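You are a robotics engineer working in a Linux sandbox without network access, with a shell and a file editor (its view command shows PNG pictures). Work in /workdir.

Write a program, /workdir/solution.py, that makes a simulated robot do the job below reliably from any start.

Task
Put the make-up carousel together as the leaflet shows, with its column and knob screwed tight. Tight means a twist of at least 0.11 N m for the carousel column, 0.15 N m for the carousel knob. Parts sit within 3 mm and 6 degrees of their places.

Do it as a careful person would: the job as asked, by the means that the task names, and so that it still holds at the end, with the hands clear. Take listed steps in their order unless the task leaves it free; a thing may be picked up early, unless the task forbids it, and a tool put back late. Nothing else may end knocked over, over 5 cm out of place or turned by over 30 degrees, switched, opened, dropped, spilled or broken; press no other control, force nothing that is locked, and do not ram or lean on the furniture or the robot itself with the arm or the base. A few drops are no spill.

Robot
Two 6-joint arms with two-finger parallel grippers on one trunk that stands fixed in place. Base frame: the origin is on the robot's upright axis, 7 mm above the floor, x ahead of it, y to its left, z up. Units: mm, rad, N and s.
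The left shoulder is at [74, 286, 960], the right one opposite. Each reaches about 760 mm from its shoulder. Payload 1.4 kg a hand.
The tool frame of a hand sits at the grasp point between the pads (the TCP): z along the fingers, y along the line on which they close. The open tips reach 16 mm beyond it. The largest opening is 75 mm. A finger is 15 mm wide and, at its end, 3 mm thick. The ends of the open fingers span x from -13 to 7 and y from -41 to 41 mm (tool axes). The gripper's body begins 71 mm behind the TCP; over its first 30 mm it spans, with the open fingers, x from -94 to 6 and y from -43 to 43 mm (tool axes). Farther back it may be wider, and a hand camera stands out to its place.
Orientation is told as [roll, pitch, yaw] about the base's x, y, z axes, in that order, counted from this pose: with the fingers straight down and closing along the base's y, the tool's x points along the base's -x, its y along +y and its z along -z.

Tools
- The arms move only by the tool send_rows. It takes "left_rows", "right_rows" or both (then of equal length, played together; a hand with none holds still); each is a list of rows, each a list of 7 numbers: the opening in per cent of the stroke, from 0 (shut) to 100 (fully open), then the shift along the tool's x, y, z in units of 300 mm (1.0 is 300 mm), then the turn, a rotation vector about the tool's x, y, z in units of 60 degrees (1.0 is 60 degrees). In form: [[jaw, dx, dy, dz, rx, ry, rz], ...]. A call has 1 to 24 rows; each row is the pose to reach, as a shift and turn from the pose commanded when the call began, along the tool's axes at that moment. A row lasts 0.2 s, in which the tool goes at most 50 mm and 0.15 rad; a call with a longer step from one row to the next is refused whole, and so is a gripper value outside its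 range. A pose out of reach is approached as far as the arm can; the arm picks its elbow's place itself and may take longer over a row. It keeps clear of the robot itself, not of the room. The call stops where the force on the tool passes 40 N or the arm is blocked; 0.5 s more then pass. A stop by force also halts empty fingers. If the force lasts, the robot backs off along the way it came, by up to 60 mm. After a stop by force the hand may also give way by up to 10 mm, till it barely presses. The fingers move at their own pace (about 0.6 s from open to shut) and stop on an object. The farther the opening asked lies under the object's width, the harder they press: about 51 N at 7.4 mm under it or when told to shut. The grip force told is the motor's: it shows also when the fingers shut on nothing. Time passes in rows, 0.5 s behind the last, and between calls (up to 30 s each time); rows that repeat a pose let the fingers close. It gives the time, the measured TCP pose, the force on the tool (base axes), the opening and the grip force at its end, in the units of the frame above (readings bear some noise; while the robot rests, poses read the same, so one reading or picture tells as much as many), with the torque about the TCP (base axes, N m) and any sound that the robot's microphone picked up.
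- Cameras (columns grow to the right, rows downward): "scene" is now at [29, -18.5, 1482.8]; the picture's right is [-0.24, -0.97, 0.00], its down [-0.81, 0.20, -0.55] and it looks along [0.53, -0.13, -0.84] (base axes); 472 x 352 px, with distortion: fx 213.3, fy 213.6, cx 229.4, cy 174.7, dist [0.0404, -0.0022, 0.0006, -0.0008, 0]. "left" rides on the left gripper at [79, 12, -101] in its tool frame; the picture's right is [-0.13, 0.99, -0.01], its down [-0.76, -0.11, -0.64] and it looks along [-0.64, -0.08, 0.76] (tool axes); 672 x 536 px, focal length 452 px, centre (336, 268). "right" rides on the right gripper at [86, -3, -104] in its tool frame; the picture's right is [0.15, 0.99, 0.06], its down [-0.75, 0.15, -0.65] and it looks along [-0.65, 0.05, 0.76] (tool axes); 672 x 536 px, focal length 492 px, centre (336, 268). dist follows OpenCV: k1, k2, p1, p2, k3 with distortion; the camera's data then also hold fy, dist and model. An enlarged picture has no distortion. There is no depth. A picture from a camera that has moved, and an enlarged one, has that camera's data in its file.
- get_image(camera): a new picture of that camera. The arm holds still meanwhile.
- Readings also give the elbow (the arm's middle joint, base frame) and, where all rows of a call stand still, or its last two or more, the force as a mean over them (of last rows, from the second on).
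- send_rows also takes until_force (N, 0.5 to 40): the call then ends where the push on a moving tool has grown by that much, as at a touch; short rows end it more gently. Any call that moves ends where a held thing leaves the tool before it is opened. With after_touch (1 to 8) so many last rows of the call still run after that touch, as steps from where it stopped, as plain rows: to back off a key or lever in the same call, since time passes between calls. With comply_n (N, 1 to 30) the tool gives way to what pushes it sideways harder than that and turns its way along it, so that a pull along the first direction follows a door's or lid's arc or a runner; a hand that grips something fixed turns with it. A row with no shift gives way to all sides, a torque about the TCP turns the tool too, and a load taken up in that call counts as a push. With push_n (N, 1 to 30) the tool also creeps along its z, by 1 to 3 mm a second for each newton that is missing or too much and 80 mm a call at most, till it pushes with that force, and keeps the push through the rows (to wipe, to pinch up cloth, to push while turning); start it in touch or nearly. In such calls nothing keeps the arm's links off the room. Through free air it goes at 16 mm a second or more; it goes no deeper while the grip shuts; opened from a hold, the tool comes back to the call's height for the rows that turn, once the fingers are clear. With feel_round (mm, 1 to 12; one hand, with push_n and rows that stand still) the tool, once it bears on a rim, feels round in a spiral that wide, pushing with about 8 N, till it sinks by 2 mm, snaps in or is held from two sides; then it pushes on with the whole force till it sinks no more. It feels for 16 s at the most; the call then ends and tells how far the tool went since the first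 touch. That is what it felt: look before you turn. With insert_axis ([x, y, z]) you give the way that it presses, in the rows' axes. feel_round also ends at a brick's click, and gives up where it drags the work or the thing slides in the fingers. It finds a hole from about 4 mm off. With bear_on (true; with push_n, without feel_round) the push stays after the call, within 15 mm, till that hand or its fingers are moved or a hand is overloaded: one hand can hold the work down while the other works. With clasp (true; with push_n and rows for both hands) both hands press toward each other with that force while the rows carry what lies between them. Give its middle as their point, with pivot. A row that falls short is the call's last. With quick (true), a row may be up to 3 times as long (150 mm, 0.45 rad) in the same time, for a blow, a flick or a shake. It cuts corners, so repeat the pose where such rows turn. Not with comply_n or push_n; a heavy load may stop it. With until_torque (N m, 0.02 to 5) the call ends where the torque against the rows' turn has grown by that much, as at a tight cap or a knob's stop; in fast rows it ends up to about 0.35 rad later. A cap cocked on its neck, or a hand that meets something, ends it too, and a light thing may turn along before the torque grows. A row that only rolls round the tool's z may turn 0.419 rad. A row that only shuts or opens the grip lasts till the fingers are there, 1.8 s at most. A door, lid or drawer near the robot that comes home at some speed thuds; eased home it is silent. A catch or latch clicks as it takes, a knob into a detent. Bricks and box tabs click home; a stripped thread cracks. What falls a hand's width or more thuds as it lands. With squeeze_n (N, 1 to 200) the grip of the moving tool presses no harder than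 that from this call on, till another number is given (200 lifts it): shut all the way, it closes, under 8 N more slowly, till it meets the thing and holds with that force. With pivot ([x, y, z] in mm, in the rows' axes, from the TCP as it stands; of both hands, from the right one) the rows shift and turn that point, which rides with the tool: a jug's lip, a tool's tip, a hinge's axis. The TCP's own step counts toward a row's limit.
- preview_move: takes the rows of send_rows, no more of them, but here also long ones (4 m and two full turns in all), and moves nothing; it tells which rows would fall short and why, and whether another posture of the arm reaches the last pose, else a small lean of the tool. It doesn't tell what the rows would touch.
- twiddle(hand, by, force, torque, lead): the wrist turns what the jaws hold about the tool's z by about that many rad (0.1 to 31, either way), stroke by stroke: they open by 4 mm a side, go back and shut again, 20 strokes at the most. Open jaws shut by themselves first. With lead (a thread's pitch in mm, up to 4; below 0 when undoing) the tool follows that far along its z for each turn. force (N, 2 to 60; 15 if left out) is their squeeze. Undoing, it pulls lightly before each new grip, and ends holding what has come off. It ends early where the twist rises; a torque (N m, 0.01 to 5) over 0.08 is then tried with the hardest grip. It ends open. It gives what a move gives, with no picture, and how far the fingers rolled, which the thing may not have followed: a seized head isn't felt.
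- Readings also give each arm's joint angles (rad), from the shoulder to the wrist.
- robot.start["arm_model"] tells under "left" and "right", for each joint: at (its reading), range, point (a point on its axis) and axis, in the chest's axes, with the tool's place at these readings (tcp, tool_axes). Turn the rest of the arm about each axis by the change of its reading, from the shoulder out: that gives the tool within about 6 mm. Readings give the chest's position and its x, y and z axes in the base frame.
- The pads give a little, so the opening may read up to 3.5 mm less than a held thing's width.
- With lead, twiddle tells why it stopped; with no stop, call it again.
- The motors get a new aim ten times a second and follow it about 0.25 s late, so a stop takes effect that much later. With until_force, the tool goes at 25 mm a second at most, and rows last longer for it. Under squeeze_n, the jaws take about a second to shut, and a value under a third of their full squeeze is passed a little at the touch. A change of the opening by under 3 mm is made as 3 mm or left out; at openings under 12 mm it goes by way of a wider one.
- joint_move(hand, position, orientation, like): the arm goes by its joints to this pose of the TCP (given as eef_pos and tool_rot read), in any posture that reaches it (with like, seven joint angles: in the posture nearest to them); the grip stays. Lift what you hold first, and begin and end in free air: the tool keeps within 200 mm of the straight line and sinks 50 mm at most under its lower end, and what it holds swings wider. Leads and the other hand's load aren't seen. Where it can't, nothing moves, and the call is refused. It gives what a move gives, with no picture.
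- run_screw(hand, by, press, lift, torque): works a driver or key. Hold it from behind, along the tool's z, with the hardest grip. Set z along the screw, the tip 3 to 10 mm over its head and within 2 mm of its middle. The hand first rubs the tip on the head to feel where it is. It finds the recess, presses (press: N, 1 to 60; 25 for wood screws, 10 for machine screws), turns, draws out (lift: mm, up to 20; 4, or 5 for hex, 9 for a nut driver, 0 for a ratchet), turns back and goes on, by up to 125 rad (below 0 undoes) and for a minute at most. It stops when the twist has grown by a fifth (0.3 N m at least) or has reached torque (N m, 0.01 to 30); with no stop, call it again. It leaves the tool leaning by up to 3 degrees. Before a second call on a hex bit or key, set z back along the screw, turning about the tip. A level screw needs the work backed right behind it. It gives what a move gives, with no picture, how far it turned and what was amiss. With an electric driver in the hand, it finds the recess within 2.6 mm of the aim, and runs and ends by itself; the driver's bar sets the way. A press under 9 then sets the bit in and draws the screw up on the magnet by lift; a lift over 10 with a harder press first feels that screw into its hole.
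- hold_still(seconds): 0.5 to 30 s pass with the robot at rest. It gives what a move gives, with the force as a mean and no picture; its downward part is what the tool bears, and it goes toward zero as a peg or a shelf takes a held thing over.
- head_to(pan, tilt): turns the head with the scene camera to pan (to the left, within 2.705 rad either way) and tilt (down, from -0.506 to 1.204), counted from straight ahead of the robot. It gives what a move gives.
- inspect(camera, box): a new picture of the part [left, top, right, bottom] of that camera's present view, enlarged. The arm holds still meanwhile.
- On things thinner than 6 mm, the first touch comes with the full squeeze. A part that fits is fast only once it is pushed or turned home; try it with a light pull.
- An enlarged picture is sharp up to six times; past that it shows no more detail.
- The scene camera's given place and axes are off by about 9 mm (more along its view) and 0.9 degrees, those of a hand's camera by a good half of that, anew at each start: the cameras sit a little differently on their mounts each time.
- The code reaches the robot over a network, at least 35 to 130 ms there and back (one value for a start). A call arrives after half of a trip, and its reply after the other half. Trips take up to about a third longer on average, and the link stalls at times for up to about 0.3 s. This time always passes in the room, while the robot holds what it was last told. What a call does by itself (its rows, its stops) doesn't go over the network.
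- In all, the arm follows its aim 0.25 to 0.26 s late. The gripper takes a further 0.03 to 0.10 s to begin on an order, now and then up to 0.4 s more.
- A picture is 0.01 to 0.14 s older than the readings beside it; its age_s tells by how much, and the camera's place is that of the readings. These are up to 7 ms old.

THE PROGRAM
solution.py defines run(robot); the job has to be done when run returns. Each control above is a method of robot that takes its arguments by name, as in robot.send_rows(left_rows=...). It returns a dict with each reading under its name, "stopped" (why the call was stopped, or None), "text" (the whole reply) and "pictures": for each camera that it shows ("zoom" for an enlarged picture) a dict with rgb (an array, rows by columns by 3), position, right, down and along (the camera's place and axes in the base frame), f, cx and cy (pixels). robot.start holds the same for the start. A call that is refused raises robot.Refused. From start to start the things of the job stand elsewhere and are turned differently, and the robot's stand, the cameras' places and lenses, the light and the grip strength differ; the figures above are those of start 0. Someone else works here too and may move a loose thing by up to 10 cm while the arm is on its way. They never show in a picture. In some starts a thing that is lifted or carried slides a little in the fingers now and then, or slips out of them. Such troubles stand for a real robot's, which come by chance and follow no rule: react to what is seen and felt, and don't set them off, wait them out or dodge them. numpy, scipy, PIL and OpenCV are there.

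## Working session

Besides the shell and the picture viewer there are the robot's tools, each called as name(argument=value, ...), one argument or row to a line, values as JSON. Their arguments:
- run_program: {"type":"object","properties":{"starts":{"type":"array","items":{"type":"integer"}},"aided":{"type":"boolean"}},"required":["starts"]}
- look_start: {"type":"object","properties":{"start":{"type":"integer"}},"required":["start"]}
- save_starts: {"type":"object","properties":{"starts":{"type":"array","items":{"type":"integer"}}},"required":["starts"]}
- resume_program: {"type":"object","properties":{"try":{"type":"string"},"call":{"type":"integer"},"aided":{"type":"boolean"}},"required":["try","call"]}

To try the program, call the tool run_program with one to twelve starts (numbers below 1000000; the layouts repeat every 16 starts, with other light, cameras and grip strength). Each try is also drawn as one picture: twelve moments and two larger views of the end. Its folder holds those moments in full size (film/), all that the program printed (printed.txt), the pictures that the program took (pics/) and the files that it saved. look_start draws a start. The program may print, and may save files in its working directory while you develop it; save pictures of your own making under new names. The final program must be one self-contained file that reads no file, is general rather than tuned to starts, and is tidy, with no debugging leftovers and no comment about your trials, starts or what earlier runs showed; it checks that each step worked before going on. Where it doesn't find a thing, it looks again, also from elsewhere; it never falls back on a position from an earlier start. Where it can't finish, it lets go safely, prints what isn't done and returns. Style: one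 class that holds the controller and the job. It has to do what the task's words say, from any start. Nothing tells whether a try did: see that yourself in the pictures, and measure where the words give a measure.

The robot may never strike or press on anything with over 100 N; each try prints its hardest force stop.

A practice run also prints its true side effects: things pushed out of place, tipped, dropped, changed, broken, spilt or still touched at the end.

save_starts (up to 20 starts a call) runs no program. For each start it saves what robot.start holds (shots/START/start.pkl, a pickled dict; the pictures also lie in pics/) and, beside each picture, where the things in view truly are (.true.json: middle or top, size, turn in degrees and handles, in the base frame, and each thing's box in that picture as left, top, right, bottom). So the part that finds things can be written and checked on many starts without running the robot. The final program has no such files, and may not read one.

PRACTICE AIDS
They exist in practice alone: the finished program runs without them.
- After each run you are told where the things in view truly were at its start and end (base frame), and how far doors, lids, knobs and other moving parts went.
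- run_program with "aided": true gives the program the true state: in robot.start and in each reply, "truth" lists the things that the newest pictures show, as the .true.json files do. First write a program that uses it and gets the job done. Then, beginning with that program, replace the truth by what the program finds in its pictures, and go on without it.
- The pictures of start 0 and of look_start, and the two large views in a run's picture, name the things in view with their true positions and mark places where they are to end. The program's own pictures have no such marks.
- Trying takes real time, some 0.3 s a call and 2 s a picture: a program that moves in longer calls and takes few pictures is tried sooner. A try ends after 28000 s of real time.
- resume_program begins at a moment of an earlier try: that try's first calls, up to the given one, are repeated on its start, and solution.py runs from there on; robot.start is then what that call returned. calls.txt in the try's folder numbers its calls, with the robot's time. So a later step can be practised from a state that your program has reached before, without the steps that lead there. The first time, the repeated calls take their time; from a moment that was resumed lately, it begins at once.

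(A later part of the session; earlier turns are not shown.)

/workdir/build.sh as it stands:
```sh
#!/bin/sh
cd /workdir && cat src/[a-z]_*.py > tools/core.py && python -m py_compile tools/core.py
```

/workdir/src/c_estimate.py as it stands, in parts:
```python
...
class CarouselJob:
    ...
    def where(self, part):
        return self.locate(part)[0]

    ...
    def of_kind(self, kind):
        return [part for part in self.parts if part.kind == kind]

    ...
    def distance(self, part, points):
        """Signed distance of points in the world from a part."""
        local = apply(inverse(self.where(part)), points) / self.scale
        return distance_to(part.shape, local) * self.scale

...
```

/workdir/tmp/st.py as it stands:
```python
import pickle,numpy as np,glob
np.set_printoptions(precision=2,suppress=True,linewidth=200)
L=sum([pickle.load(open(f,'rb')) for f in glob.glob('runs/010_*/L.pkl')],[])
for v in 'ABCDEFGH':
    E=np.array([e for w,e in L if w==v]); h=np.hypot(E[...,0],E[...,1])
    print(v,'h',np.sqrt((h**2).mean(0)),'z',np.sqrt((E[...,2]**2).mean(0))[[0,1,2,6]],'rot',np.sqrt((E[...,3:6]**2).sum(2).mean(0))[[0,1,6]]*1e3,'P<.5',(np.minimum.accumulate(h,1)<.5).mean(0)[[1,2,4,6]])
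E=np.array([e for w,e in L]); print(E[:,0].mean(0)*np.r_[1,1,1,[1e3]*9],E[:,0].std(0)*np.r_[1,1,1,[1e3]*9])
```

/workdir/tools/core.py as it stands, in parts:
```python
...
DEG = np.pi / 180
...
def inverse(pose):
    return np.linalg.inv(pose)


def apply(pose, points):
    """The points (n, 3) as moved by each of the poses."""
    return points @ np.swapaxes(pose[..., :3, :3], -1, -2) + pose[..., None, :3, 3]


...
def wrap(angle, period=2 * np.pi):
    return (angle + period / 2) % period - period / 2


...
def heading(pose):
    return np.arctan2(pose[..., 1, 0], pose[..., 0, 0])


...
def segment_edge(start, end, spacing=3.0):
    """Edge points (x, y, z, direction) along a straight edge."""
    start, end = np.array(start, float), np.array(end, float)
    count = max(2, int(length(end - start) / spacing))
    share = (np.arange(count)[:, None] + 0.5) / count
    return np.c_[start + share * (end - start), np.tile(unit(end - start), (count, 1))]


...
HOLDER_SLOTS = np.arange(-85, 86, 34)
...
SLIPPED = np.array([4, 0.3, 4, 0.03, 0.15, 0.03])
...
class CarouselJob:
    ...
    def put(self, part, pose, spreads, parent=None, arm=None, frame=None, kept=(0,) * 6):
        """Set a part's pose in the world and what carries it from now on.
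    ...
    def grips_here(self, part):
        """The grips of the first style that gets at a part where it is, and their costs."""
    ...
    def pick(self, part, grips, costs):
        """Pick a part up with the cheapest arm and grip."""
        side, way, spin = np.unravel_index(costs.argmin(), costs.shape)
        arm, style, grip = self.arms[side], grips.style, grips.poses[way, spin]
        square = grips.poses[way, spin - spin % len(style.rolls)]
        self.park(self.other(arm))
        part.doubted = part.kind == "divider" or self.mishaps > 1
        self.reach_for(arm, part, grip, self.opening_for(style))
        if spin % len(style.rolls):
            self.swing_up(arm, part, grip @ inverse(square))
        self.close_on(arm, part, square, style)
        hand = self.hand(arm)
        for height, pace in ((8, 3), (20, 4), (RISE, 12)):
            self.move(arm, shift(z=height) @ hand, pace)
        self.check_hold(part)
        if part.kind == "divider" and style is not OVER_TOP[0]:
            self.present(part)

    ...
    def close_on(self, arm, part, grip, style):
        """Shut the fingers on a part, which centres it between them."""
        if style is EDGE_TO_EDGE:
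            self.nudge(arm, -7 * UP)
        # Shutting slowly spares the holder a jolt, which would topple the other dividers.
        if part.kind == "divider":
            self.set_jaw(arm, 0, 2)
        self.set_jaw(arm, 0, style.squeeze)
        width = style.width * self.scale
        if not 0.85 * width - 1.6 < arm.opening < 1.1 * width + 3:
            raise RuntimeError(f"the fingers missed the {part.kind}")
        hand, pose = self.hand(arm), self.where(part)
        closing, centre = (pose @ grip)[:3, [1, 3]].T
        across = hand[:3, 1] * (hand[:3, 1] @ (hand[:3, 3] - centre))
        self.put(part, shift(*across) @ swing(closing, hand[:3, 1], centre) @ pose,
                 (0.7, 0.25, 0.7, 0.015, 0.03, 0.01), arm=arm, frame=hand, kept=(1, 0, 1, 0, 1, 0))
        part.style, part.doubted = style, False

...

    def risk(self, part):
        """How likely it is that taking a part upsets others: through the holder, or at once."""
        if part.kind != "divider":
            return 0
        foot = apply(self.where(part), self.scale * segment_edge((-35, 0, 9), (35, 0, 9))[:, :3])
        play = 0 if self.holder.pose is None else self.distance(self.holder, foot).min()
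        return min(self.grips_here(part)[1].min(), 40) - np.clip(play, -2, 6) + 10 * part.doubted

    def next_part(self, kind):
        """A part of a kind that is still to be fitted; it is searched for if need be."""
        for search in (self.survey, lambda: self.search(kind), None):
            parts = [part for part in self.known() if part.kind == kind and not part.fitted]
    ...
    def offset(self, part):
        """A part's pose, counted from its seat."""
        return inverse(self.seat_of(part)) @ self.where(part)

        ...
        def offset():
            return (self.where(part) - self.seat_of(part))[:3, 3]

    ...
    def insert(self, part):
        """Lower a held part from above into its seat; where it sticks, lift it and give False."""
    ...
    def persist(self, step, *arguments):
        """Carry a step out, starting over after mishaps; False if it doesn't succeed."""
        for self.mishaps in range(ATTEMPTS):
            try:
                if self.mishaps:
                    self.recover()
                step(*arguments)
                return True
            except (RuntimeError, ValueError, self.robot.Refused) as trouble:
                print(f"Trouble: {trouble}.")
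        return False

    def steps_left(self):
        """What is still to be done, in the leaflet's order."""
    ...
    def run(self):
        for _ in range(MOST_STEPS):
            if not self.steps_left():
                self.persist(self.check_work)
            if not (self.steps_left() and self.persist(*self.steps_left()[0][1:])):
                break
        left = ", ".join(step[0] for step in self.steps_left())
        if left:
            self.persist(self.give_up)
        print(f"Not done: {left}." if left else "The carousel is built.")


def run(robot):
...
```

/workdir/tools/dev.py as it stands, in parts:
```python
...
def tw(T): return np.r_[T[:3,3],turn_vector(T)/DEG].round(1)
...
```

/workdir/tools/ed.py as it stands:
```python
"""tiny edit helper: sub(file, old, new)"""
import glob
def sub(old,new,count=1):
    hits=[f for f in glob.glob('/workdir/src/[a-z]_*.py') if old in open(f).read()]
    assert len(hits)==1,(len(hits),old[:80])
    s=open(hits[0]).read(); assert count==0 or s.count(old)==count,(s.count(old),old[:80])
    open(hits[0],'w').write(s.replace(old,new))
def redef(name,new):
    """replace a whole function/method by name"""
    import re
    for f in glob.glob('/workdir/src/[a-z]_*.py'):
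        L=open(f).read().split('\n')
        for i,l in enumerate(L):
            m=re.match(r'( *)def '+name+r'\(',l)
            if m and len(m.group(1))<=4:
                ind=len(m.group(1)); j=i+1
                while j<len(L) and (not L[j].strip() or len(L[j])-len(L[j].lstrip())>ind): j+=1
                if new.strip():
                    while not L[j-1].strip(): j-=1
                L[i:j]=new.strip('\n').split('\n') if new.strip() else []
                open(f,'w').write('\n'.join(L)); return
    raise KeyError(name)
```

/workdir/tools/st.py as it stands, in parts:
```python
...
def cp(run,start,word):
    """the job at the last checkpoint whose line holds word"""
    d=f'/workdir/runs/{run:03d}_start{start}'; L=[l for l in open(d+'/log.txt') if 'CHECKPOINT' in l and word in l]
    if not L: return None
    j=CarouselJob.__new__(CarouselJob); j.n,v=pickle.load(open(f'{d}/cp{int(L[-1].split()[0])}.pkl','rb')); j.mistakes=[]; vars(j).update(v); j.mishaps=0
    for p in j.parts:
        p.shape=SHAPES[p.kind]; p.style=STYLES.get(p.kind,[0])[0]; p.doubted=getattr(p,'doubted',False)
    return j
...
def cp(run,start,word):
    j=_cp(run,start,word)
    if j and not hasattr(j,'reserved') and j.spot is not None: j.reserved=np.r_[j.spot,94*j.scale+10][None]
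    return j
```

View /workdir/tmp/a.png

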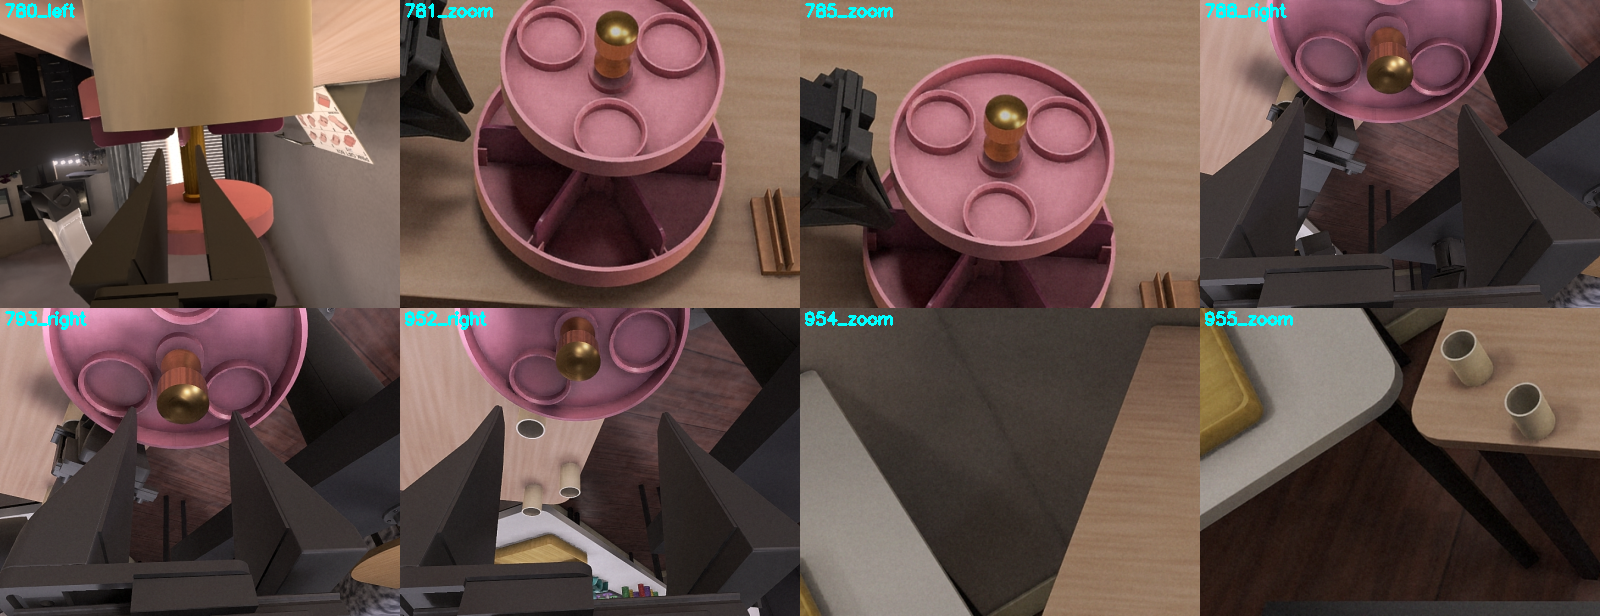

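```bash
cd /workdir && python - <<'E'
import sys; sys.path.insert(0,'tools')
from ed import *
sub('''        left = ", ".join(step[0] for step in self.steps_left())
        if left:
            self.persist(self.give_up)
''','''        left = ", ".join(step[0] for step in self.steps_left())
        if left:
            self.persist(self.give_up)
        elif abs(wrap(heading(self.offset(self.upper)), 60 * DEG)) > 6 * DEG:
            left = "lining up the tiers"
''')
sub('''        part.doubted = part.kind == "divider" or self.mishaps > 1
''','''        part.style, part.doubted = style, part.kind == "divider" or self.mishaps > 1
''')
sub('''        if not 0.85 * width - 1.6 < arm.opening < 1.1 * width + 3:
            raise''','''        if not 0.85 * width - 1.6 < arm.opening < 1.1 * width + 3:
            if part.arm is arm:
                self.put(part, self.where(part), SLIPPED)
            raise''')
sub('''except (RuntimeError, ValueError, self.robot.Refused) as trouble''','''except Exception as trouble''')
redef('risk','''    def risk(self, part):
        """How likely it is that taking a part upsets others: through the holder, or at once."""
        if part.kind != "divider":
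            return 0
        foot, play = apply(self.where(part), self.scale * segment_edge((-35, 0, 9), (35, 0, 9))[:, :3]), 0
        if self.holder.pose is not None:
            along = abs(apply(inverse(self.where(self.holder)), foot)[:, 0].mean()) / self.scale
            # Beyond the last slot, no wall would catch a divider that topples.
            play = 9 if along > HOLDER_SLOTS[-1] + 6 else self.distance(self.holder, foot).min().clip(-2, 6)
        return min(self.grips_here(part)[1].min(), 40) - play + 13 * part.doubted
''')
E
./build.sh; cat > tmp/n5.py <<'E'
import sys,re,os; sys.path.insert(0,'/workdir/tools')
from st import *
for run,s in [(43,s) for s in (128,129,130,131,136,137,138,124,125,126,127)]+[(42,s) for s in (116,117,118,119,123)]:
    j=cp(run,s,"('lower tier',) True")
    print(s%16,sorted((round(float(j.risk(p)),1),int(tw(inverse(j.where(j.holder))@j.where(p))[0])) for p in j.of_kind('divider') if p.pose is not None))
E
python tmp/n5.py; grep -n "Exception" tools/dev.py | cut -c1-100
```

```text
0 [(-9.0, 101), (-5.2, -3), (-2.0, -78), (-1.0, 44), (2.0, -54), (2.0, 18)]
1 [(-9.0, 103), (-5.8, 2), (-5.2, 68), (2.0, -91), (2.0, -55), (2.1, -17)]
2 [(-9.0, 89), (-6.0, -67), (-5.1, -37), (-4.2, 35), (-1.6, 61), (-1.4, -5)]
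3 [(-9.0, -94), (-6.0, 0), (-5.4, 72), (-4.1, 26), (-3.2, -59), (2.0, 50)]
8 [(-9.0, -97), (-6.0, -34), (-5.5, -66), (-2.0, 62), (-1.0, 27), (2.0, 87)]
9 [(-9.0, -97), (-4.8, -63), (-2.5, 41), (-1.3, 77), (2.0, -17), (2.0, 18)]
10 [(-5.9, 60), (-3.3, -64), (-2.2, 9), (-0.9, -38), (2.0, -82), (2.0, 81)]
12 [(-6.0, -36), (-4.3, 41), (-3.9, 4), (2.0, -81), (2.0, -15), (2.0, 85)]
13 [(-6.0, -40), (-5.8, 39), (-3.7, 4), (2.0, -85), (2.0, -16), (2.0, 90)]
14 [(-9.0, -89), (-6.0, -60), (-6.0, -29), (-2.5, 58), (-2.1, 57), (-1.1, 22)]
15 [(-6.0, 65), (-5.9, -65), (-0.6, -10), (0.3, -11), (2.0, -83), (2.1, 84)]
4 [(-9.0, 95), (-6.0, -32), (-6.0, 65), (-5.4, -4), (-4.1, -72), (-3.1, 25)]
5 [(-5.9, 0), (-5.7, 67), (-1.4, -42), (2.0, -86), (2.1, -17), (2.3, 52)]
6 [(-9.0, 106), (-6.0, -4), (-4.1, -64), (-3.2, 68), (2.0, -91), (2.0, 18)]
7 [(-6.0, -39), (-6.0, -2), (-1.7, 39), (2.0, -88), (2.0, 17), (2.0, 88)]
11 [(-5.9, 0), (-4.8, 76), (-2.7, 39), (-2.2, -45), (2.0, -88), (2.1, 17)]
72:        except Exception as e:
102:    except Exception: s.log('CRASH',traceback.format_exc())
116:except Exception: STAGE=[]
145:    if os.path.exists('/workdir/tmp/stopat') and L and L[0][0]==open('/workdir/tmp/stopat').read
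```

```bash
cd /workdir && ./build.sh && diff -r src_044 src | grep -c '^[<>]' && grep -n "def risk" -A12 tools/core.py && cat solution.py | head -4 && ls tmp/skew tmp/stopat 2>&1; cat tmp/stage.json; ls runs | tail -3; cat tools/sum.sh; cat tools/tq.sh
```

```text
77
2317:    def risk(self, part):
2318-        """How likely it is that taking a part upsets others: through the holder, or at once."""
2319-        if part.kind != "divider":
2320-            return 0
2321-        foot, play = apply(self.where(part), self.scale * segment_edge((-35, 0, 9), (35, 0, 9))[:, :3]), 0
2322-        if self.holder.pose is not None:
2323-            along = abs(apply(inverse(self.where(self.holder)), foot)[:, 0].mean()) / self.scale
2324-            # Beyond the last slot, no wall would catch a divider that topples.
2325-            play = 9 if along > HOLDER_SLOTS[-1] + 6 else self.distance(self.holder, foot).min().clip(-2, 6)
2326-        return min(self.grips_here(part)[1].min(), 40) - play + 13 * part.doubted
2327-
2328-    def next_part(self, kind):
2329-        """A part of a kind that is still to be fitted; it is searched for if need be."""
import sys; sys.path.insert(0,'/workdir/tools')
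from dev import *
def run(robot): resume(robot) if robot.start['time_s']>1 else main(robot)
ls: cannot access 'tmp/skew': No such file or directory
ls: cannot access 'tmp/stopat': No such file or directory
{}
047_start160
047_start165
047_start170
#!/bin/sh
for d in /workdir/runs/$1_start*; do echo "== ${d##*/} $(grep -c 'CHECKPOINT.*True' $d/log.txt) steps; $(grep CHECKP $d/log.txt | tail -1 | awk '{print $1" calls "$2" s cpu "$NF}')"; grep -E 'RAISE|Not done|CRASH|Error|VERDICT' $d/log.txt | sed 's/RuntimeError//; s/RAISE//; s/  */ /g' | cut -c1-${2:-110} | uniq -c -f3 | sed 's/^ *1 //; s/^ *//' ; done
#!/bin/sh
# last twist readings of each run_down
for d in /workdir/runs/$1_start*; do awk -v s=${d##*start} '/run_down/{k=$5;on=1;t=""} on&&$3=="sweep"{t=$5} on&&/check_seat/{o=o" "k":"t;on=0} END{printf "%s%s | ",s,o}' $d/log.txt; done; echo
```

```bash
cd /workdir && rm -rf src_048 && cp -r src src_048 && cp tools/devsol.py solution.py && df -h /workdir | tail -1
```

```text
/dev/vda        252G   30G   52G  37% /
```

run_program(
  starts=[168,161,162,164,166,167,169,171,172,173,174,175],
  aided=true,
)

```text
start 168: the program ran to its end; ended at 1504 s after 1104 calls; force stops 0; side effects: none; picture: runs/048_start168/film.png
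truly, at the start (base frame, mm): carousel foot middle [535.0, -48.0, 757.0], turned 153.0 degrees; ball ring middle [454.0, 227.0, 739.0], turned 164.0 degrees; lower carousel tier middle [653.0, 287.0, 757.0], turned 32.0 degrees; carousel divider middle [454.0, -218.0, 767.0], turned -157.0 degrees; carousel divider middle [455.0, -250.0, 767.0], turned -170.0 degrees; carousel divider middle [464.0, -280.0, 767.0], turned -168.0 degrees; carousel divider middle [492.0, -337.0, 767.0], turned -172.0 degrees; carousel divider middle [508.0, -370.0, 767.0], turned -170.0 degrees; carousel divider middle [508.0, -395.0, 767.0], turned 15.0 degrees; upper carousel tier middle [659.0, -256.0, 743.0], turned -153.0 degrees; brush cup middle [704.0, 31.0, 764.0], turned 142.0 degrees; brush cup middle [521.0, 311.0, 764.0], turned -112.0 degrees; brush cup middle [423.0, 344.0, 764.0], turned 166.0 degrees; carousel column middle [403.0, -81.0, 748.0], turned 105.0 degrees; carousel knob middle [656.0, -46.0, 747.0], turned 87.0 degrees; boxed mascara middle [392.0, -512.0, 744.0], turned 41.0 degrees
truly, at the end (base frame, mm): lower carousel tier middle [425.0, -106.0, 783.0], turned -35.0 degrees; carousel divider middle [380.0, -74.0, 788.0], turned 145.0 degrees; carousel divider middle [375.0, -130.0, 788.0], turned -155.0 degrees; carousel divider middle [430.0, -50.0, 788.0], turned -94.0 degrees; carousel divider middle [421.0, -163.0, 788.0], turned -95.0 degrees; upper carousel tier middle [425.0, -107.0, 893.0], turned -36.0 degrees; brush cup middle [444.0, -151.0, 918.0], turned 47.0 degrees; brush cup middle [453.0, -68.0, 918.0], turned -115.0 degrees; brush cup middle [377.0, -102.0, 918.0], turned 66.0 degrees; carousel knob middle [425.0, -106.0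, 914.0], turned 172.0 degrees; pink gift box right front ear middle [382.0, -621.0, 734.0], turned to -0.0 degrees (shut 90.0, open 0.0); boxed mascara middle [392.0, -512.0, 744.0], turned 41.0 degrees; pink gift box right side middle [375.0, -728.0, 734.0], turned to 0.0 degrees (shut 90.0, open 0.0); bamboo tray middle [427.0, 768.0, 750.0], turned -49.0 degrees; pink gift box wall top middle [496.0, -600.0, 734.0], turned to -0.0 degrees (shut 90.0, open 0.0); pink gift box inner wall middle [498.0, -572.0, 734.0], turned to -0.0 degrees (shut 90.0, open 0.0)
truly, parts that move: pink gift box right front ear turns from 90 (shut) to 0 (open) degrees: -0 at the start, -0 to -0 on the way, -0 at the end; pink gift box right side turns from 90 (shut) to 0 (open) degrees: 0 at the start, 0 to 0 on the way, 0 at the end; pink gift box wall top turns from 90 (shut) to 0 (open) degrees: -0 at the start, -0 to -0 on the way, -0 at the end; pink gift box inner wall turns from 90 (shut) to 0 (open) degrees: -0 at the start, -0 to -0 on the way, -0 at the end

start 161: the program ran to its end; ended at 217 s after 127 calls; force stops 0; side effects: spin pole is still touched; picture: runs/048_start161/film.png
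truly, at the start (base frame, mm): carousel foot middle [661.0, -243.0, 761.0], turned -126.0 degrees; ball ring middle [475.0, -212.0, 741.0], turned -7.0 degrees; lower carousel tier middle [736.0, -22.0, 761.0], turned -45.0 degrees; carousel divider middle [394.0, -397.0, 771.0], turned 18.0 degrees; carousel divider middle [405.0, -432.0, 771.0], turned 18.0 degrees; carousel divider middle [416.0, -466.0, 771.0], turned 18.0 degrees; carousel divider middle [424.0, -486.0, 771.0], turned -155.0 degrees; carousel divider middle [449.0, -547.0, 771.0], turned -167.0 degrees; carousel divider middle [461.0, -580.0, 771.0], turned -150.0 degrees; upper carousel tier middle [661.0, -488.0, 746.0], turned 175.0 degrees; brush cup middle [495.0, -18.0, 767.0], turned 115.0 degrees; brush cup middle [552.0, 4.0, 767.0], turned 70.0 degrees; brush cup middle [538.0, 95.0, 767.0], turned -62.0 degrees; carousel column middle [471.0, -89.0, 751.0], turned 121.0 degrees; carousel knob middle [582.0, 145.0, 750.0], turned 128.0 degrees; divider holder middle [422.0, -484.0, 747.0], turned -72.0 degrees
truly, at the end (base frame, mm): carousel foot middle [661.0, -243.0, 761.0], turned -126.0 degrees; ball ring middle [475.0, -212.0, 741.0], turned -7.0 degrees; lower carousel tier middle [736.0, -22.0, 761.0], turned -45.0 degrees; carousel divider middle [394.0, -397.0, 771.0], turned 18.0 degrees; carousel divider middle [405.0, -432.0, 771.0], turned 18.0 degrees; carousel divider middle [416.0, -466.0, 771.0], turned 18.0 degrees; carousel divider middle [424.0, -486.0, 771.0], turned -155.0 degrees; carousel divider middle [449.0, -547.0, 771.0], turned -167.0 degrees; carousel divider middle [461.0, -580.0, 771.0], turned -150.0 degrees; upper carousel tier middle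 [661.0, -488.0, 746.0], turned 175.0 degrees; brush cup middle [495.0, -18.0, 767.0], turned 115.0 degrees; brush cup middle [552.0, 4.0, 767.0], turned 70.0 degrees; brush cup middle [538.0, 95.0, 767.0], turned -62.0 degrees; carousel column middle [470.0, -90.0, 854.0], turned -151.0 degrees; carousel knob middle [582.0, 145.0, 750.0], turned 128.0 degrees; divider holder middle [422.0, -484.0, 747.0], turned -72.0 degrees

start 162: the program ran to its end; ended at 1401 s after 1061 calls; force stops 0; side effects: none; picture: runs/048_start162/film.png
truly, at the start (base frame, mm): carousel foot middle [461.0, -151.0, 767.0], turned 79.0 degrees; ball ring middle [481.0, -508.0, 749.0], turned 175.0 degrees; lower carousel tier middle [718.0, -5.0, 767.0], turned 172.0 degrees; carousel divider middle [430.0, -351.0, 775.0], turned 137.0 degrees; carousel divider middle [446.0, -392.0, 775.0], turned 163.0 degrees; carousel divider middle [420.0, -423.0, 775.0], turned 156.0 degrees; carousel divider middle [377.0, -434.0, 775.0], turned 146.0 degrees; carousel divider middle [383.0, -473.0, 775.0], turned 145.0 degrees; upper carousel tier middle [632.0, -348.0, 753.0], turned 124.0 degrees; brush cup middle [473.0, 228.0, 772.0], turned 115.0 degrees; brush cup middle [582.0, 19.0, 772.0], turned -142.0 degrees; brush cup middle [585.0, 204.0, 772.0], turned -152.0 degrees; carousel column middle [558.0, 146.0, 758.0], turned 10.0 degrees; carousel knob middle [445.0, -26.0, 757.0], turned -133.0 degrees; divider holder middle [416.0, -415.0, 754.0], turned -122.0 degrees; boxed mascara middle [441.0, -576.0, 755.0], turned 1.0 degrees
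truly, at the end (base frame, mm): lower carousel tier middle [451.0, -94.0, 790.0], turned -95.0 degrees; carousel divider middle [403.0, -116.0, 795.0], turned -155.0 degrees; carousel divider middle [456.0, -41.0, 795.0], turned -95.0 degrees; carousel divider middle [446.0, -146.0, 795.0], turned -95.0 degrees; carousel divider middle [408.0, -63.0, 795.0], turned 145.0 degrees; upper carousel tier middle [451.0, -94.0, 893.0], turned 144.0 degrees; brush cup middle [433.0, -53.0, 916.0], turned 171.0 degrees; brush cup middle [496.0, -99.0, 916.0], turned 151.0 degrees; brush cup middle [424.0, -131.0, 916.0], turned -127.0 degrees; carousel knob middle [451.0, -94.0, 913.0], turned 120.0 degrees; pink gift box right front ear middle [330.0, -747.0, 745.0], turned to -0.0 degrees (shut 90.0, open 0.0); boxed mascara middle [441.0, -576.0, 755.0], turned 1.0 degrees; divider holder middle [415.0, -415.0, 754.0], turned -122.0 degrees; pink gift box inner wall middle [451.0, -711.0, 745.0], turned to -0.0 degrees (shut 90.0, open 0.0); pink gift box right side middle [311.0, -853.0, 745.0], turned to 0.0 degrees (shut 90.0, open 0.0); pink gift box wall top middle [446.0, -739.0, 745.0], turned to -0.0 degrees (shut 90.0, open 0.0)
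truly, parts that move: pink gift box right front ear turns from 90 (shut) to 0 (open) degrees: -0 at the start, -0 to -0 on the way, -0 at the end; pink gift box inner wall turns from 90 (shut) to 0 (open) degrees: -0 at the start, -0 to -0 on the way, -0 at the end; pink gift box right side turns from 90 (shut) to 0 (open) degrees: 0 at the start, 0 to 0 on the way, 0 at the end; pink gift box wall top turns from 90 (shut) to 0 (open) degrees: -0 at the start, -0 to -0 on the way, -0 at the end

start 164: the program ran to its end; ended at 1462 s after 1144 calls; force stops 0; side effects: none; picture: runs/048_start164/film.png
truly, at the start (base frame, mm): carousel foot middle [605.0, 53.0, 755.0], turned 85.0 degrees; ball ring middle [435.0, 123.0, 737.0], turned 119.0 degrees; lower carousel tier middle [562.0, 310.0, 755.0], turned -38.0 degrees; carousel divider middle [463.0, -171.0, 764.0], turned -159.0 degrees; carousel divider middle [486.0, -205.0, 764.0], turned -154.0 degrees; carousel divider middle [502.0, -230.0, 764.0], turned -157.0 degrees; carousel divider middle [510.0, -258.0, 764.0], turned -162.0 degrees; carousel divider middle [505.0, -302.0, 764.0], turned -164.0 degrees; carousel divider middle [530.0, -325.0, 764.0], turned -163.0 degrees; upper carousel tier middle [732.0, -175.0, 742.0], turned -132.0 degrees; brush cup middle [415.0, 202.0, 761.0], turned 166.0 degrees; brush cup middle [359.0, 390.0, 761.0], turned -112.0 degrees; brush cup middle [370.0, 458.0, 761.0], turned -2.0 degrees; carousel column middle [429.0, -78.0, 746.0], turned -11.0 degrees; carousel knob middle [432.0, 59.0, 745.0], turned -97.0 degrees; pink gift box right front ear middle [526.0, -538.0, 733.0], turned to -0.0 degrees (shut 90.0, open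 0.0)
truly, at the end (base frame, mm): lower carousel tier middle [458.0, -30.0, 780.0], turned -153.0 degrees; carousel divider middle [461.0, 24.0, 784.0], turned -93.0 degrees; carousel divider middle [414.0, -1.0, 784.0], turned 147.0 degrees; carousel divider middle [411.0, -54.0, 784.0], turned -153.0 degrees; carousel divider middle [455.0, -84.0, 784.0], turned -93.0 degrees; upper carousel tier middle [458.0, -30.0, 884.0], turned -34.0 degrees; brush cup middle [478.0, -71.0, 908.0], turned 175.0 degrees; brush cup middle [485.0, 8.0, 908.0], turned -97.0 degrees; brush cup middle [413.0, -28.0, 908.0], turned -172.0 degrees; carousel knob middle [458.0, -30.0, 904.0], turned -116.0 degrees; bamboo tray middle [284.0, 830.0, 749.0], turned -37.0 degrees; pink gift box right front ear middle [526.0, -538.0, 733.0], turned to -0.0 degrees (shut 90.0, open 0.0)
truly, parts that move: pink gift box right front ear turns from 90 (shut) to 0 (open) degrees: -0 at the start, -0 to -0 on the way, -0 at the end

start 166: the program ran to its end; ended at 1429 s after 1036 calls; force stops 0; side effects: none; picture: runs/048_start166/film.png
truly, at the start (base frame, mm): carousel foot middle [530.0, -2.0, 757.0], turned -29.0 degrees; ball ring middle [728.0, 77.0, 737.0], turned 0.0 degrees; lower carousel tier middle [646.0, 286.0, 757.0], turned -75.0 degrees; carousel divider middle [468.0, -185.0, 767.0], turned 177.0 degrees; carousel divider middle [449.0, -222.0, 767.0], turned -178.0 degrees; carousel divider middle [441.0, -271.0, 767.0], turned 175.0 degrees; carousel divider middle [436.0, -293.0, 767.0], turned 178.0 degrees; carousel divider middle [430.0, -353.0, 767.0], turned 175.0 degrees; carousel divider middle [431.0, -380.0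, 767.0], turned -5.0 degrees; upper carousel tier middle [741.0, -314.0, 742.0], turned 117.0 degrees; brush cup middle [452.0, 310.0, 763.0], turned 91.0 degrees; brush cup middle [470.0, 225.0, 763.0], turned 162.0 degrees; brush cup middle [397.0, 395.0, 763.0], turned 123.0 degrees; carousel column middle [653.0, -145.0, 747.0], turned -1.0 degrees; carousel knob middle [378.0, 122.0, 746.0], turned -45.0 degrees; divider holder middle [439.0, -289.0, 743.0], turned -95.0 degrees
truly, at the end (base frame, mm): lower carousel tier middle [442.0, -61.0, 784.0], turned -95.0 degrees; carousel divider middle [388.0, -86.0, 789.0], turned -155.0 degrees; carousel divider middle [393.0, -27.0, 789.0], turned 145.0 degrees; carousel divider middle [437.0, -120.0, 789.0], turned -95.0 degrees; carousel divider middle [447.0, -2.0, 789.0], turned 85.0 degrees; upper carousel tier middle [442.0, -62.0, 900.0], turned -156.0 degrees; brush cup middle [463.0, -108.0, 926.0], turned -21.0 degrees; brush cup middle [472.0, -21.0, 926.0], turned -177.0 degrees; brush cup middle [392.0, -56.0, 926.0], turned 23.0 degrees; carousel knob middle [442.0, -61.0, 923.0], turned 24.0 degrees; pink gift box right front ear middle [439.0, -617.0, 732.0], turned to -0.0 degrees (shut 90.0, open 0.0); bamboo tray middle [367.0, 771.0, 747.0], turned -44.0 degrees; pink gift box right side middle [440.0, -724.0, 732.0], turned to 0.0 degrees (shut 90.0, open 0.0); boxed mascara middle [492.0, -422.0, 741.0], turned 35.0 degrees
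truly, parts that move: pink gift box right front ear turns from 90 (shut) to 0 (open) degrees: -0 at the start, -0 to -0 on the way, -0 at the end; pink gift box right side turns from 90 (shut) to 0 (open) degrees: 0 at the start, 0 to 0 on the way, 0 at the end

start 167: the program ran to its end; ended at 1687 s after 1197 calls; force stops 0; side effects: spin cup on the floor; picture: runs/048_start167/film.png
truly, at the start (base frame, mm): carousel foot middle [675.0, -159.0, 766.0], turned 88.0 degrees; ball ring middle [449.0, -200.0, 747.0], turned -110.0 degrees; lower carousel tier middle [643.0, 90.0, 766.0], turned -92.0 degrees; carousel divider middle [448.0, -298.0, 776.0], turned 167.0 degrees; carousel divider middle [430.0, -344.0, 776.0], turned 178.0 degrees; carousel divider middle [432.0, -367.0, 776.0], turned 167.0 degrees; carousel divider middle [422.0, -387.0, 776.0], turned 170.0 degrees; carousel divider middle [416.0, -421.0, 776.0], turned -9.0 degrees; carousel divider middle [409.0, -471.0, 776.0], turned -13.0 degrees; upper carousel tier middle [597.0, -381.0, 752.0], turned -3.0 degrees; brush cup middle [565.0, 200.0, 772.0], turned 25.0 degrees; brush cup middle [471.0, 54.0, 772.0], turned 27.0 degrees; brush cup middle [406.0, 108.0, 772.0], turned -128.0 degrees; carousel column middle [469.0, -115.0, 757.0], turned -71.0 degrees; carousel knob middle [479.0, 138.0, 755.0], turned -154.0 degrees; divider holder middle [428.0, -384.0, 753.0], turned -103.0 degrees
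truly, at the end (base frame, mm): lower carousel tier middle [465.0, -60.0, 792.0], turned -95.0 degrees; carousel divider middle [470.0, -3.0, 798.0], turned -94.0 degrees; carousel divider middle [413.0, -85.0, 798.0], turned -155.0 degrees; carousel divider middle [460.0, -118.0, 798.0], turned -95.0 degrees; carousel divider middle [417.0, -27.0, 798.0], turned -35.0 degrees; upper carousel tier middle [464.0, -60.0, 904.0], turned 25.0 degrees; brush cup middle [435.0, -101.0, 929.0], turned 4.0 degrees; brush cup middle [443.0, -16.0, 929.0], turned -31.0 degrees; carousel knob middle [465.0, -60.0, 926.0], turned 3.0 degrees; bamboo tray middle [425.0, 607.0, 758.0], turned -47.0 degrees; boxed mascara middle [446.0, -599.0, 751.0], turned -52.0 degrees; hair towel middle [206.0, 870.0, 774.0], its own corners [[87.0, 906.0, 744.0], [221.0, 879.0, 744.0], [262.0, 777.0, 744.0], [165.0, 965.0, 745.0]], 18% lying open; divider holder middle [428.0, -383.0, 753.0], turned -103.0 degrees; pink gift box right front ear middle [435.0, -783.0, 743.0], turned to -0.0 degrees (shut 90.0, open 0.0)
truly, parts that move: pink gift box right front ear turns from 90 (shut) to 0 (open) degrees: -0 at the start, -0 to -0 on the way, -0 at the end

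start 169: the program ran to its end; ended at 1635 s after 1174 calls; force stops 0; side effects: none; picture: runs/048_start169/film.png
truly, at the start (base frame, mm): carousel foot middle [554.0, -35.0, 761.0], turned -35.0 degrees; ball ring middle [368.0, 106.0, 742.0], turned 3.0 degrees; lower carousel tier middle [605.0, 216.0, 761.0], turned -175.0 degrees; carousel divider middle [361.0, -284.0, 770.0], turned -144.0 degrees; carousel divider middle [373.0, -315.0, 770.0], turned -151.0 degrees; carousel divider middle [409.0, -350.0, 770.0], turned 23.0 degrees; carousel divider middle [423.0, -382.0, 770.0], turned -157.0 degrees; carousel divider middle [430.0, -406.0, 770.0], turned -151.0 degrees; carousel divider middle [465.0, -430.0, 770.0], turned -172.0 degrees; upper carousel tier middle [600.0, -339.0, 747.0], turned -133.0 degrees; brush cup middle [366.0, 206.0, 767.0], turned 61.0 degrees; brush cup middle [441.0, 151.0, 767.0], turned -61.0 degrees; brush cup middle [417.0, 275.0, 767.0], turned -47.0 degrees; carousel column middle [371.0, -120.0, 752.0], turned 143.0 degrees; carousel knob middle [379.0, -45.0, 751.0], turned -145.0 degrees; divider holder middle [416.0, -366.0, 748.0], turned -67.0 degrees
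truly, at the end (base frame, mm): lower carousel tier middle [393.0, -122.0, 787.0], turned 147.0 degrees; carousel divider middle [345.0, -91.0, 792.0], turned 147.0 degrees; carousel divider middle [390.0, -179.0, 792.0], turned 87.0 degrees; carousel divider middle [396.0, -66.0, 792.0], turned -93.0 degrees; carousel divider middle [342.0, -148.0, 792.0], turned -153.0 degrees; upper carousel tier middle [393.0, -122.0, 897.0], turned -94.0 degrees; brush cup middle [441.0, -126.0, 922.0], turned -158.0 degrees; brush cup middle [365.0, -162.0, 922.0], turned -25.0 degrees; brush cup middle [372.0, -78.0, 922.0], turned -177.0 degrees; carousel knob middle [393.0, -122.0, 919.0], turned 138.0 degrees; boxed mascara middle [358.0, -578.0, 747.0], turned 52.0 degrees; bamboo tray middle [374.0, 670.0, 754.0], turned -48.0 degrees; pink gift box right front ear middle [358.0, -719.0, 738.0], turned to -0.0 degrees (shut 90.0, open 0.0); divider holder middle [415.0, -365.0, 748.0], turned -67.0 degrees; pink gift box inner wall middle [473.0, -668.0, 738.0], turned to -0.0 degrees (shut 90.0, open 0.0); pink gift box right side middle [352.0, -826.0, 738.0], turned to 0.0 degrees (shut 90.0, open 0.0)
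truly, parts that move: pink gift box right front ear turns from 90 (shut) to 0 (open) degrees: -0 at the start, -0 to -0 on the way, -0 at the end; pink gift box inner wall turns from 90 (shut) to 0 (open) degrees: -0 at the start, -0 to -0 on the way, -0 at the end; pink gift box right side turns from 90 (shut) to 0 (open) degrees: 0 at the start, 0 to 0 on the way, 0 at the end

start 171: the program ran to its end; ended at 1354 s after 1061 calls; force stops 0; side effects: none; picture: runs/048_start171/film.png
truly, at the start (base frame, mm): carousel foot middle [638.0, -33.0, 766.0], turned -80.0 degrees; ball ring middle [470.0, -155.0, 747.0], turned 55.0 degrees; lower carousel tier middle [634.0, 237.0, 766.0], turned -110.0 degrees; carousel divider middle [491.0, -220.0, 775.0], turned 19.0 degrees; carousel divider middle [479.0, -271.0, 775.0], turned -168.0 degrees; carousel divider middle [508.0, -307.0, 775.0], turned -163.0 degrees; carousel divider middle [526.0, -320.0, 775.0], turned -161.0 degrees; carousel divider middle [535.0, -341.0, 775.0], turned -170.0 degrees; carousel divider middle [567.0, -369.0, 775.0], turned -169.0 degrees; upper carousel tier middle [671.0, -259.0, 751.0], turned 154.0 degrees; brush cup middle [486.0, 287.0, 772.0], turned -33.0 degrees; brush cup middle [664.0, 89.0, 772.0], turned 175.0 degrees; brush cup middle [464.0, 97.0, 772.0], turned -39.0 degrees; carousel column middle [749.0, -47.0, 756.0], turned 64.0 degrees; carousel knob middle [472.0, -68.0, 755.0], turned 170.0 degrees; boxed mascara middle [509.0, -579.0, 751.0], turned 41.0 degrees
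truly, at the end (base frame, mm): lower carousel tier middle [493.0, -50.0, 792.0], turned -95.0 degrees; carousel divider middle [499.0, 7.0, 797.0], turned -95.0 degrees; carousel divider middle [442.0, -74.0, 797.0], turned -155.0 degrees; carousel divider middle [488.0, -107.0, 797.0], turned -95.0 degrees; carousel divider middle [447.0, -17.0, 797.0], turned 145.0 degrees; upper carousel tier middle [494.0, -50.0, 903.0], turned -155.0 degrees; brush cup middle [523.0, -11.0, 928.0], turned -174.0 degrees; brush cup middle [514.0, -95.0, 928.0], turned -165.0 degrees; brush cup middle [445.0, -46.0, 928.0], turned 0.0 degrees; carousel knob middle [493.0, -50.0, 925.0], turned 104.0 degrees; bamboo tray middle [432.0, 702.0, 758.0], turned -45.0 degrees; boxed mascara middle [509.0, -579.0, 751.0], turned 41.0 degrees; pink gift box right front ear middle [485.0, -686.0, 742.0], turned to -0.0 degrees (shut 90.0, open 0.0)
truly, parts that move: pink gift box right front ear turns from 90 (shut) to 0 (open) degrees: -0 at the start, -0 to -0 on the way, -0 at the end

start 172: the program ran to its end; ended at 1272 s after 944 calls; force stops 0; side effects: none; picture: runs/048_start172/film.png
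truly, at the start (base frame, mm): carousel foot middle [561.0, -117.0, 759.0], turned -78.0 degrees; ball ring middle [674.0, -199.0, 740.0], turned 128.0 degrees; lower carousel tier middle [643.0, 121.0, 759.0], turned -8.0 degrees; carousel divider middle [431.0, -300.0, 768.0], turned -5.0 degrees; carousel divider middle [423.0, -344.0, 768.0], turned 176.0 degrees; carousel divider middle [428.0, -381.0, 768.0], turned 169.0 degrees; carousel divider middle [422.0, -400.0, 768.0], turned -6.0 degrees; carousel divider middle [423.0, -421.0, 768.0], turned 179.0 degrees; carousel divider middle [416.0, -467.0, 768.0], turned -5.0 degrees; upper carousel tier middle [594.0, -335.0, 745.0], turned 98.0 degrees; brush cup middle [431.0, 123.0, 765.0], turned -122.0 degrees; brush cup middle [572.0, 288.0, 765.0], turned 68.0 degrees; brush cup middle [477.0, 292.0, 765.0], turned -80.0 degrees; carousel column middle [445.0, 58.0, 750.0], turned 149.0 degrees; carousel knob middle [679.0, -91.0, 748.0], turned -143.0 degrees; pink gift box right front ear middle [308.0, -684.0, 736.0], turned to -0.0 degrees (shut 90.0, open 0.0)
truly, at the end (base frame, mm): lower carousel tier middle [400.0, -156.0, 783.0], turned -35.0 degrees; carousel divider middle [395.0, -210.0, 788.0], turned -95.0 degrees; carousel divider middle [405.0, -102.0, 788.0], turned 86.0 degrees; carousel divider middle [351.0, -179.0, 788.0], turned -155.0 degrees; carousel divider middle [355.0, -124.0, 788.0], turned -35.0 degrees; upper carousel tier middle [400.0, -156.0, 890.0], turned 85.0 degrees; brush cup middle [426.0, -118.0, 913.0], turned -128.0 degrees; brush cup middle [419.0, -197.0, 913.0], turned -41.0 degrees; brush cup middle [353.0, -152.0, 913.0], turned 150.0 degrees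; carousel knob middle [400.0, -156.0, 910.0], turned 136.0 degrees; pink gift box right front ear middle [308.0, -684.0, 736.0], turned to -0.0 degrees (shut 90.0, open 0.0); boxed mascara middle [402.0, -551.0, 745.0], turned -14.0 degrees; pink gift box right side middle [288.0, -789.0, 736.0], turned to 0.0 degrees (shut 90.0, open 0.0); pink gift box inner wall middle [428.0, -648.0, 736.0], turned to -0.0 degrees (shut 90.0, open 0.0); pink gift box wall top middle [423.0, -676.0, 736.0], turned to -0.0 degrees (shut 90.0, open 0.0); pink gift box front wall middle [418.0, -704.0, 736.0], turned to -0.0 degrees (shut 90.0, open 0.0)
truly, parts that move: pink gift box right front ear turns from 90 (shut) to 0 (open) degrees: -0 at the start, -0 to -0 on the way, -0 at the end; pink gift box right side turns from 90 (shut) to 0 (open) degrees: 0 at the start, 0 to 0 on the way, 0 at the end; pink gift box inner wall turns from 90 (shut) to 0 (open) degrees: -0 at the start, -0 to -0 on the way, -0 at the end; pink gift box wall top turns from 90 (shut) to 0 (open) degrees: -0 at the start, -0 to -0 on the way, -0 at the end; pink gift box front wall turns from 90 (shut) to 0 (open) degrees: -0 at the start, -0 to -0 on the way, -0 at the end

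start 173: the program ran to its end; ended at 1441 s after 1085 calls; force stops 0; side effects: none; picture: runs/048_start173/film.png
truly, at the start (base frame, mm): carousel foot middle [624.0, -129.0, 768.0], turned 154.0 degrees; ball ring middle [484.0, -98.0, 749.0], turned 78.0 degrees; lower carousel tier middle [664.0, 157.0, 768.0], turned 28.0 degrees; carousel divider middle [362.0, -252.0, 777.0], turned -4.0 degrees; carousel divider middle [352.0, -302.0, 777.0], turned 171.0 degrees; carousel divider middle [358.0, -336.0, 777.0], turned 169.0 degrees; carousel divider middle [355.0, -357.0, 777.0], turned 176.0 degrees; carousel divider middle [333.0, -379.0, 777.0], turned -179.0 degrees; carousel divider middle [350.0, -427.0, 777.0], turned -4.0 degrees; upper carousel tier middle [568.0, -357.0, 753.0], turned -29.0 degrees; brush cup middle [518.0, 5.0, 774.0], turned -75.0 degrees; brush cup middle [411.0, 163.0, 774.0], turned -144.0 degrees; brush cup middle [464.0, 221.0, 774.0], turned -86.0 degrees; carousel column middle [429.0, -190.0, 759.0], turned 0.0 degrees; carousel knob middle [435.0, 289.0, 757.0], turned 142.0 degrees; divider holder middle [356.0, -340.0, 754.0], turned -94.0 degrees
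truly, at the end (base frame, mm): lower carousel tier middle [419.0, -118.0, 794.0], turned 26.0 degrees; carousel divider middle [423.0, -61.0, 799.0], turned 86.0 degrees; carousel divider middle [415.0, -174.0, 799.0], turned -94.0 degrees; carousel divider middle [368.0, -142.0, 799.0], turned -154.0 degrees; carousel divider middle [372.0, -86.0, 799.0], turned 146.0 degrees; upper carousel tier middle [419.0, -118.0, 904.0], turned -34.0 degrees; brush cup middle [446.0, -78.0, 929.0], turned -55.0 degrees; brush cup middle [441.0, -161.0, 929.0], turned -21.0 degrees; brush cup middle [370.0, -114.0, 929.0], turned -44.0 degrees; carousel knob middle [419.0, -118.0, 926.0], turned -162.0 degrees; pink gift box right front ear middle [314.0, -687.0, 745.0], turned to -0.0 degrees (shut 90.0, open 0.0); boxed mascara middle [407.0, -516.0, 753.0], turned -25.0 degrees; pink gift box right side middle [296.0, -793.0, 745.0], turned to 0.0 degrees (shut 90.0, open 0.0); pink gift box inner wall middle [434.0, -649.0, 745.0], turned to -0.0 degrees (shut 90.0, open 0.0); divider holder middle [355.0, -339.0, 754.0], turned -94.0 degrees; pink gift box wall top middle [429.0, -677.0, 745.0], turned to -0.0 degrees (shut 90.0, open 0.0)
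truly, parts that move: pink gift box right front ear turns from 90 (shut) to 0 (open) degrees: -0 at the start, -0 to -0 on the way, -0 at the end; pink gift box right side turns from 90 (shut) to 0 (open) degrees: 0 at the start, 0 to 0 on the way, 0 at the end; pink gift box inner wall turns from 90 (shut) to 0 (open) degrees: -0 at the start, -0 to -0 on the way, -0 at the end; pink gift box wall top turns from 90 (shut) to 0 (open) degrees: -0 at the start, -0 to -0 on the way, -0 at the end

start 174: the program ran to its end; ended at 1626 s after 1235 calls; force stops 0; side effects: none; picture: runs/048_start174/film.png
truly, at the start (base frame, mm): carousel foot middle [560.0, 164.0, 753.0], turned -12.0 degrees; ball ring middle [477.0, 16.0, 736.0], turned 5.0 degrees; lower carousel tier middle [498.0, 441.0, 753.0], turned 95.0 degrees; carousel divider middle [486.0, -101.0, 761.0], turned -148.0 degrees; carousel divider middle [498.0, -127.0, 761.0], turned -145.0 degrees; carousel divider middle [487.0, -170.0, 761.0], turned -149.0 degrees; carousel divider middle [527.0, -206.0, 761.0], turned -149.0 degrees; carousel divider middle [548.0, -235.0, 761.0], turned -155.0 degrees; carousel divider middle [564.0, -249.0, 761.0], turned 32.0 degrees; upper carousel tier middle [679.0, -76.0, 740.0], turned 170.0 degrees; brush cup middle [361.0, 213.0, 759.0], turned 153.0 degrees; brush cup middle [297.0, 353.0, 759.0], turned 172.0 degrees; brush cup middle [338.0, 454.0, 759.0], turned -16.0 degrees; carousel column middle [392.0, -45.0, 743.0], turned -164.0 degrees; pink gift box right front ear middle [579.0, -509.0, 732.0], turned to -0.0 degrees (shut 90.0, open 0.0); divider holder middle [522.0, -182.0, 741.0], turned -58.0 degrees
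truly, at the end (base frame, mm): lower carousel tier middle [426.0, 89.0, 776.0], turned 85.0 degrees; carousel divider middle [379.0, 67.0, 781.0], turned -155.0 degrees; carousel divider middle [421.0, 36.0, 781.0], turned -94.0 degrees; carousel divider middle [383.0, 118.0, 781.0], turned -35.0 degrees; carousel divider middle [430.0, 141.0, 781.0], turned -95.0 degrees; upper carousel tier middle [426.0, 89.0, 877.0], turned -95.0 degrees; brush cup middle [407.0, 129.0, 900.0], turned 166.0 degrees; brush cup middle [470.0, 86.0, 900.0], turned -66.0 degrees; brush cup middle [400.0, 53.0, 900.0], turned -146.0 degrees; carousel knob middle [426.0, 89.0, 896.0], turned -19.0 degrees; bamboo tray middle [182.0, 823.0, 747.0], turned -31.0 degrees
truly, parts that move: pink gift box right front ear turns from 90 (shut) to 0 (open) degrees: -0 at the start, -0 to -0 on the way, -0 at the end; pink gift box inner wall turns from 90 (shut) to 0 (open) degrees: -0 at the start, -0 to -0 on the way, -0 at the end

start 175: the program ran to its end; ended at 1531 s after 1098 calls; force stops 0; side effects: none; picture: runs/048_start175/film.png
truly, at the start (base frame, mm): carousel foot middle [569.0, -68.0, 771.0], turned 163.0 degrees; ball ring middle [341.0, -261.0, 753.0], turned 75.0 degrees; lower carousel tier middle [629.0, 177.0, 771.0], turned 3.0 degrees; carousel divider middle [435.0, -290.0, 780.0], turned -19.0 degrees; carousel divider middle [440.0, -312.0, 780.0], turned 156.0 degrees; carousel divider middle [409.0, -361.0, 780.0], turned 165.0 degrees; carousel divider middle [396.0, -375.0, 780.0], turned 163.0 degrees; carousel divider middle [373.0, -426.0, 780.0], turned 166.0 degrees; carousel divider middle [380.0, -448.0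, 780.0], turned -19.0 degrees; upper carousel tier middle [578.0, -357.0, 757.0], turned -157.0 degrees; brush cup middle [505.0, 308.0, 777.0], turned 57.0 degrees; brush cup middle [431.0, 56.0, 777.0], turned 111.0 degrees; brush cup middle [591.0, 57.0, 777.0], turned -34.0 degrees; carousel column middle [532.0, -178.0, 762.0], turned 160.0 degrees; carousel knob middle [400.0, -58.0, 761.0], turned 13.0 degrees; boxed mascara middle [364.0, -522.0, 757.0], turned -29.0 degrees
truly, at the end (base frame, mm): lower carousel tier middle [407.0, -113.0, 796.0], turned -33.0 degrees; carousel divider middle [404.0, -167.0, 801.0], turned -93.0 degrees; carousel divider middle [410.0, -59.0, 801.0], turned -93.0 degrees; carousel divider middle [362.0, -84.0, 801.0], turned 147.0 degrees; carousel divider middle [359.0, -138.0, 801.0], turned -153.0 degrees; upper carousel tier middle [406.0, -114.0, 901.0], turned -94.0 degrees; brush cup middle [387.0, -72.0, 925.0], turned 107.0 degrees; brush cup middle [380.0, -152.0, 925.0], turned 151.0 degrees; brush cup middle [453.0, -117.0, 925.0], turned -90.0 degrees; carousel knob middle [407.0, -113.0, 922.0], turned -163.0 degrees; pink gift box right front ear middle [301.0, -648.0, 749.0], turned to -0.0 degrees (shut 90.0, open 0.0); boxed mascara middle [364.0, -522.0, 757.0], turned -29.0 degrees; pink gift box right side middle [279.0, -753.0, 749.0], turned to 0.0 degrees (shut 90.0, open 0.0); pink gift box inner wall middle [422.0, -615.0, 749.0], turned to -0.0 degrees (shut 90.0, open 0.0); pink gift box wall top middle [417.0, -643.0, 749.0], turned to -0.0 degrees (shut 90.0, open 0.0); pink gift box front wall middle [411.0, -672.0, 749.0], turned to -0.0 degrees (shut 90.0, open 0.0)
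truly, parts that move: pink gift box right front ear turns from 90 (shut) to 0 (open) degrees: -0 at the start, -0 to -0 on the way, -0 at the end; pink gift box right side turns from 90 (shut) to 0 (open) degrees: 0 at the start, 0 to 0 on the way, 0 at the end; pink gift box inner wall turns from 90 (shut) to 0 (open) degrees: -0 at the start, -0 to -0 on the way, -0 at the end; pink gift box wall top turns from 90 (shut) to 0 (open) degrees: -0 at the start, -0 to -0 on the way, -0 at the end; pink gift box front wall turns from 90 (shut) to 0 (open) degrees: -0 at the start, -0 to -0 on the way, -0 at the end
```

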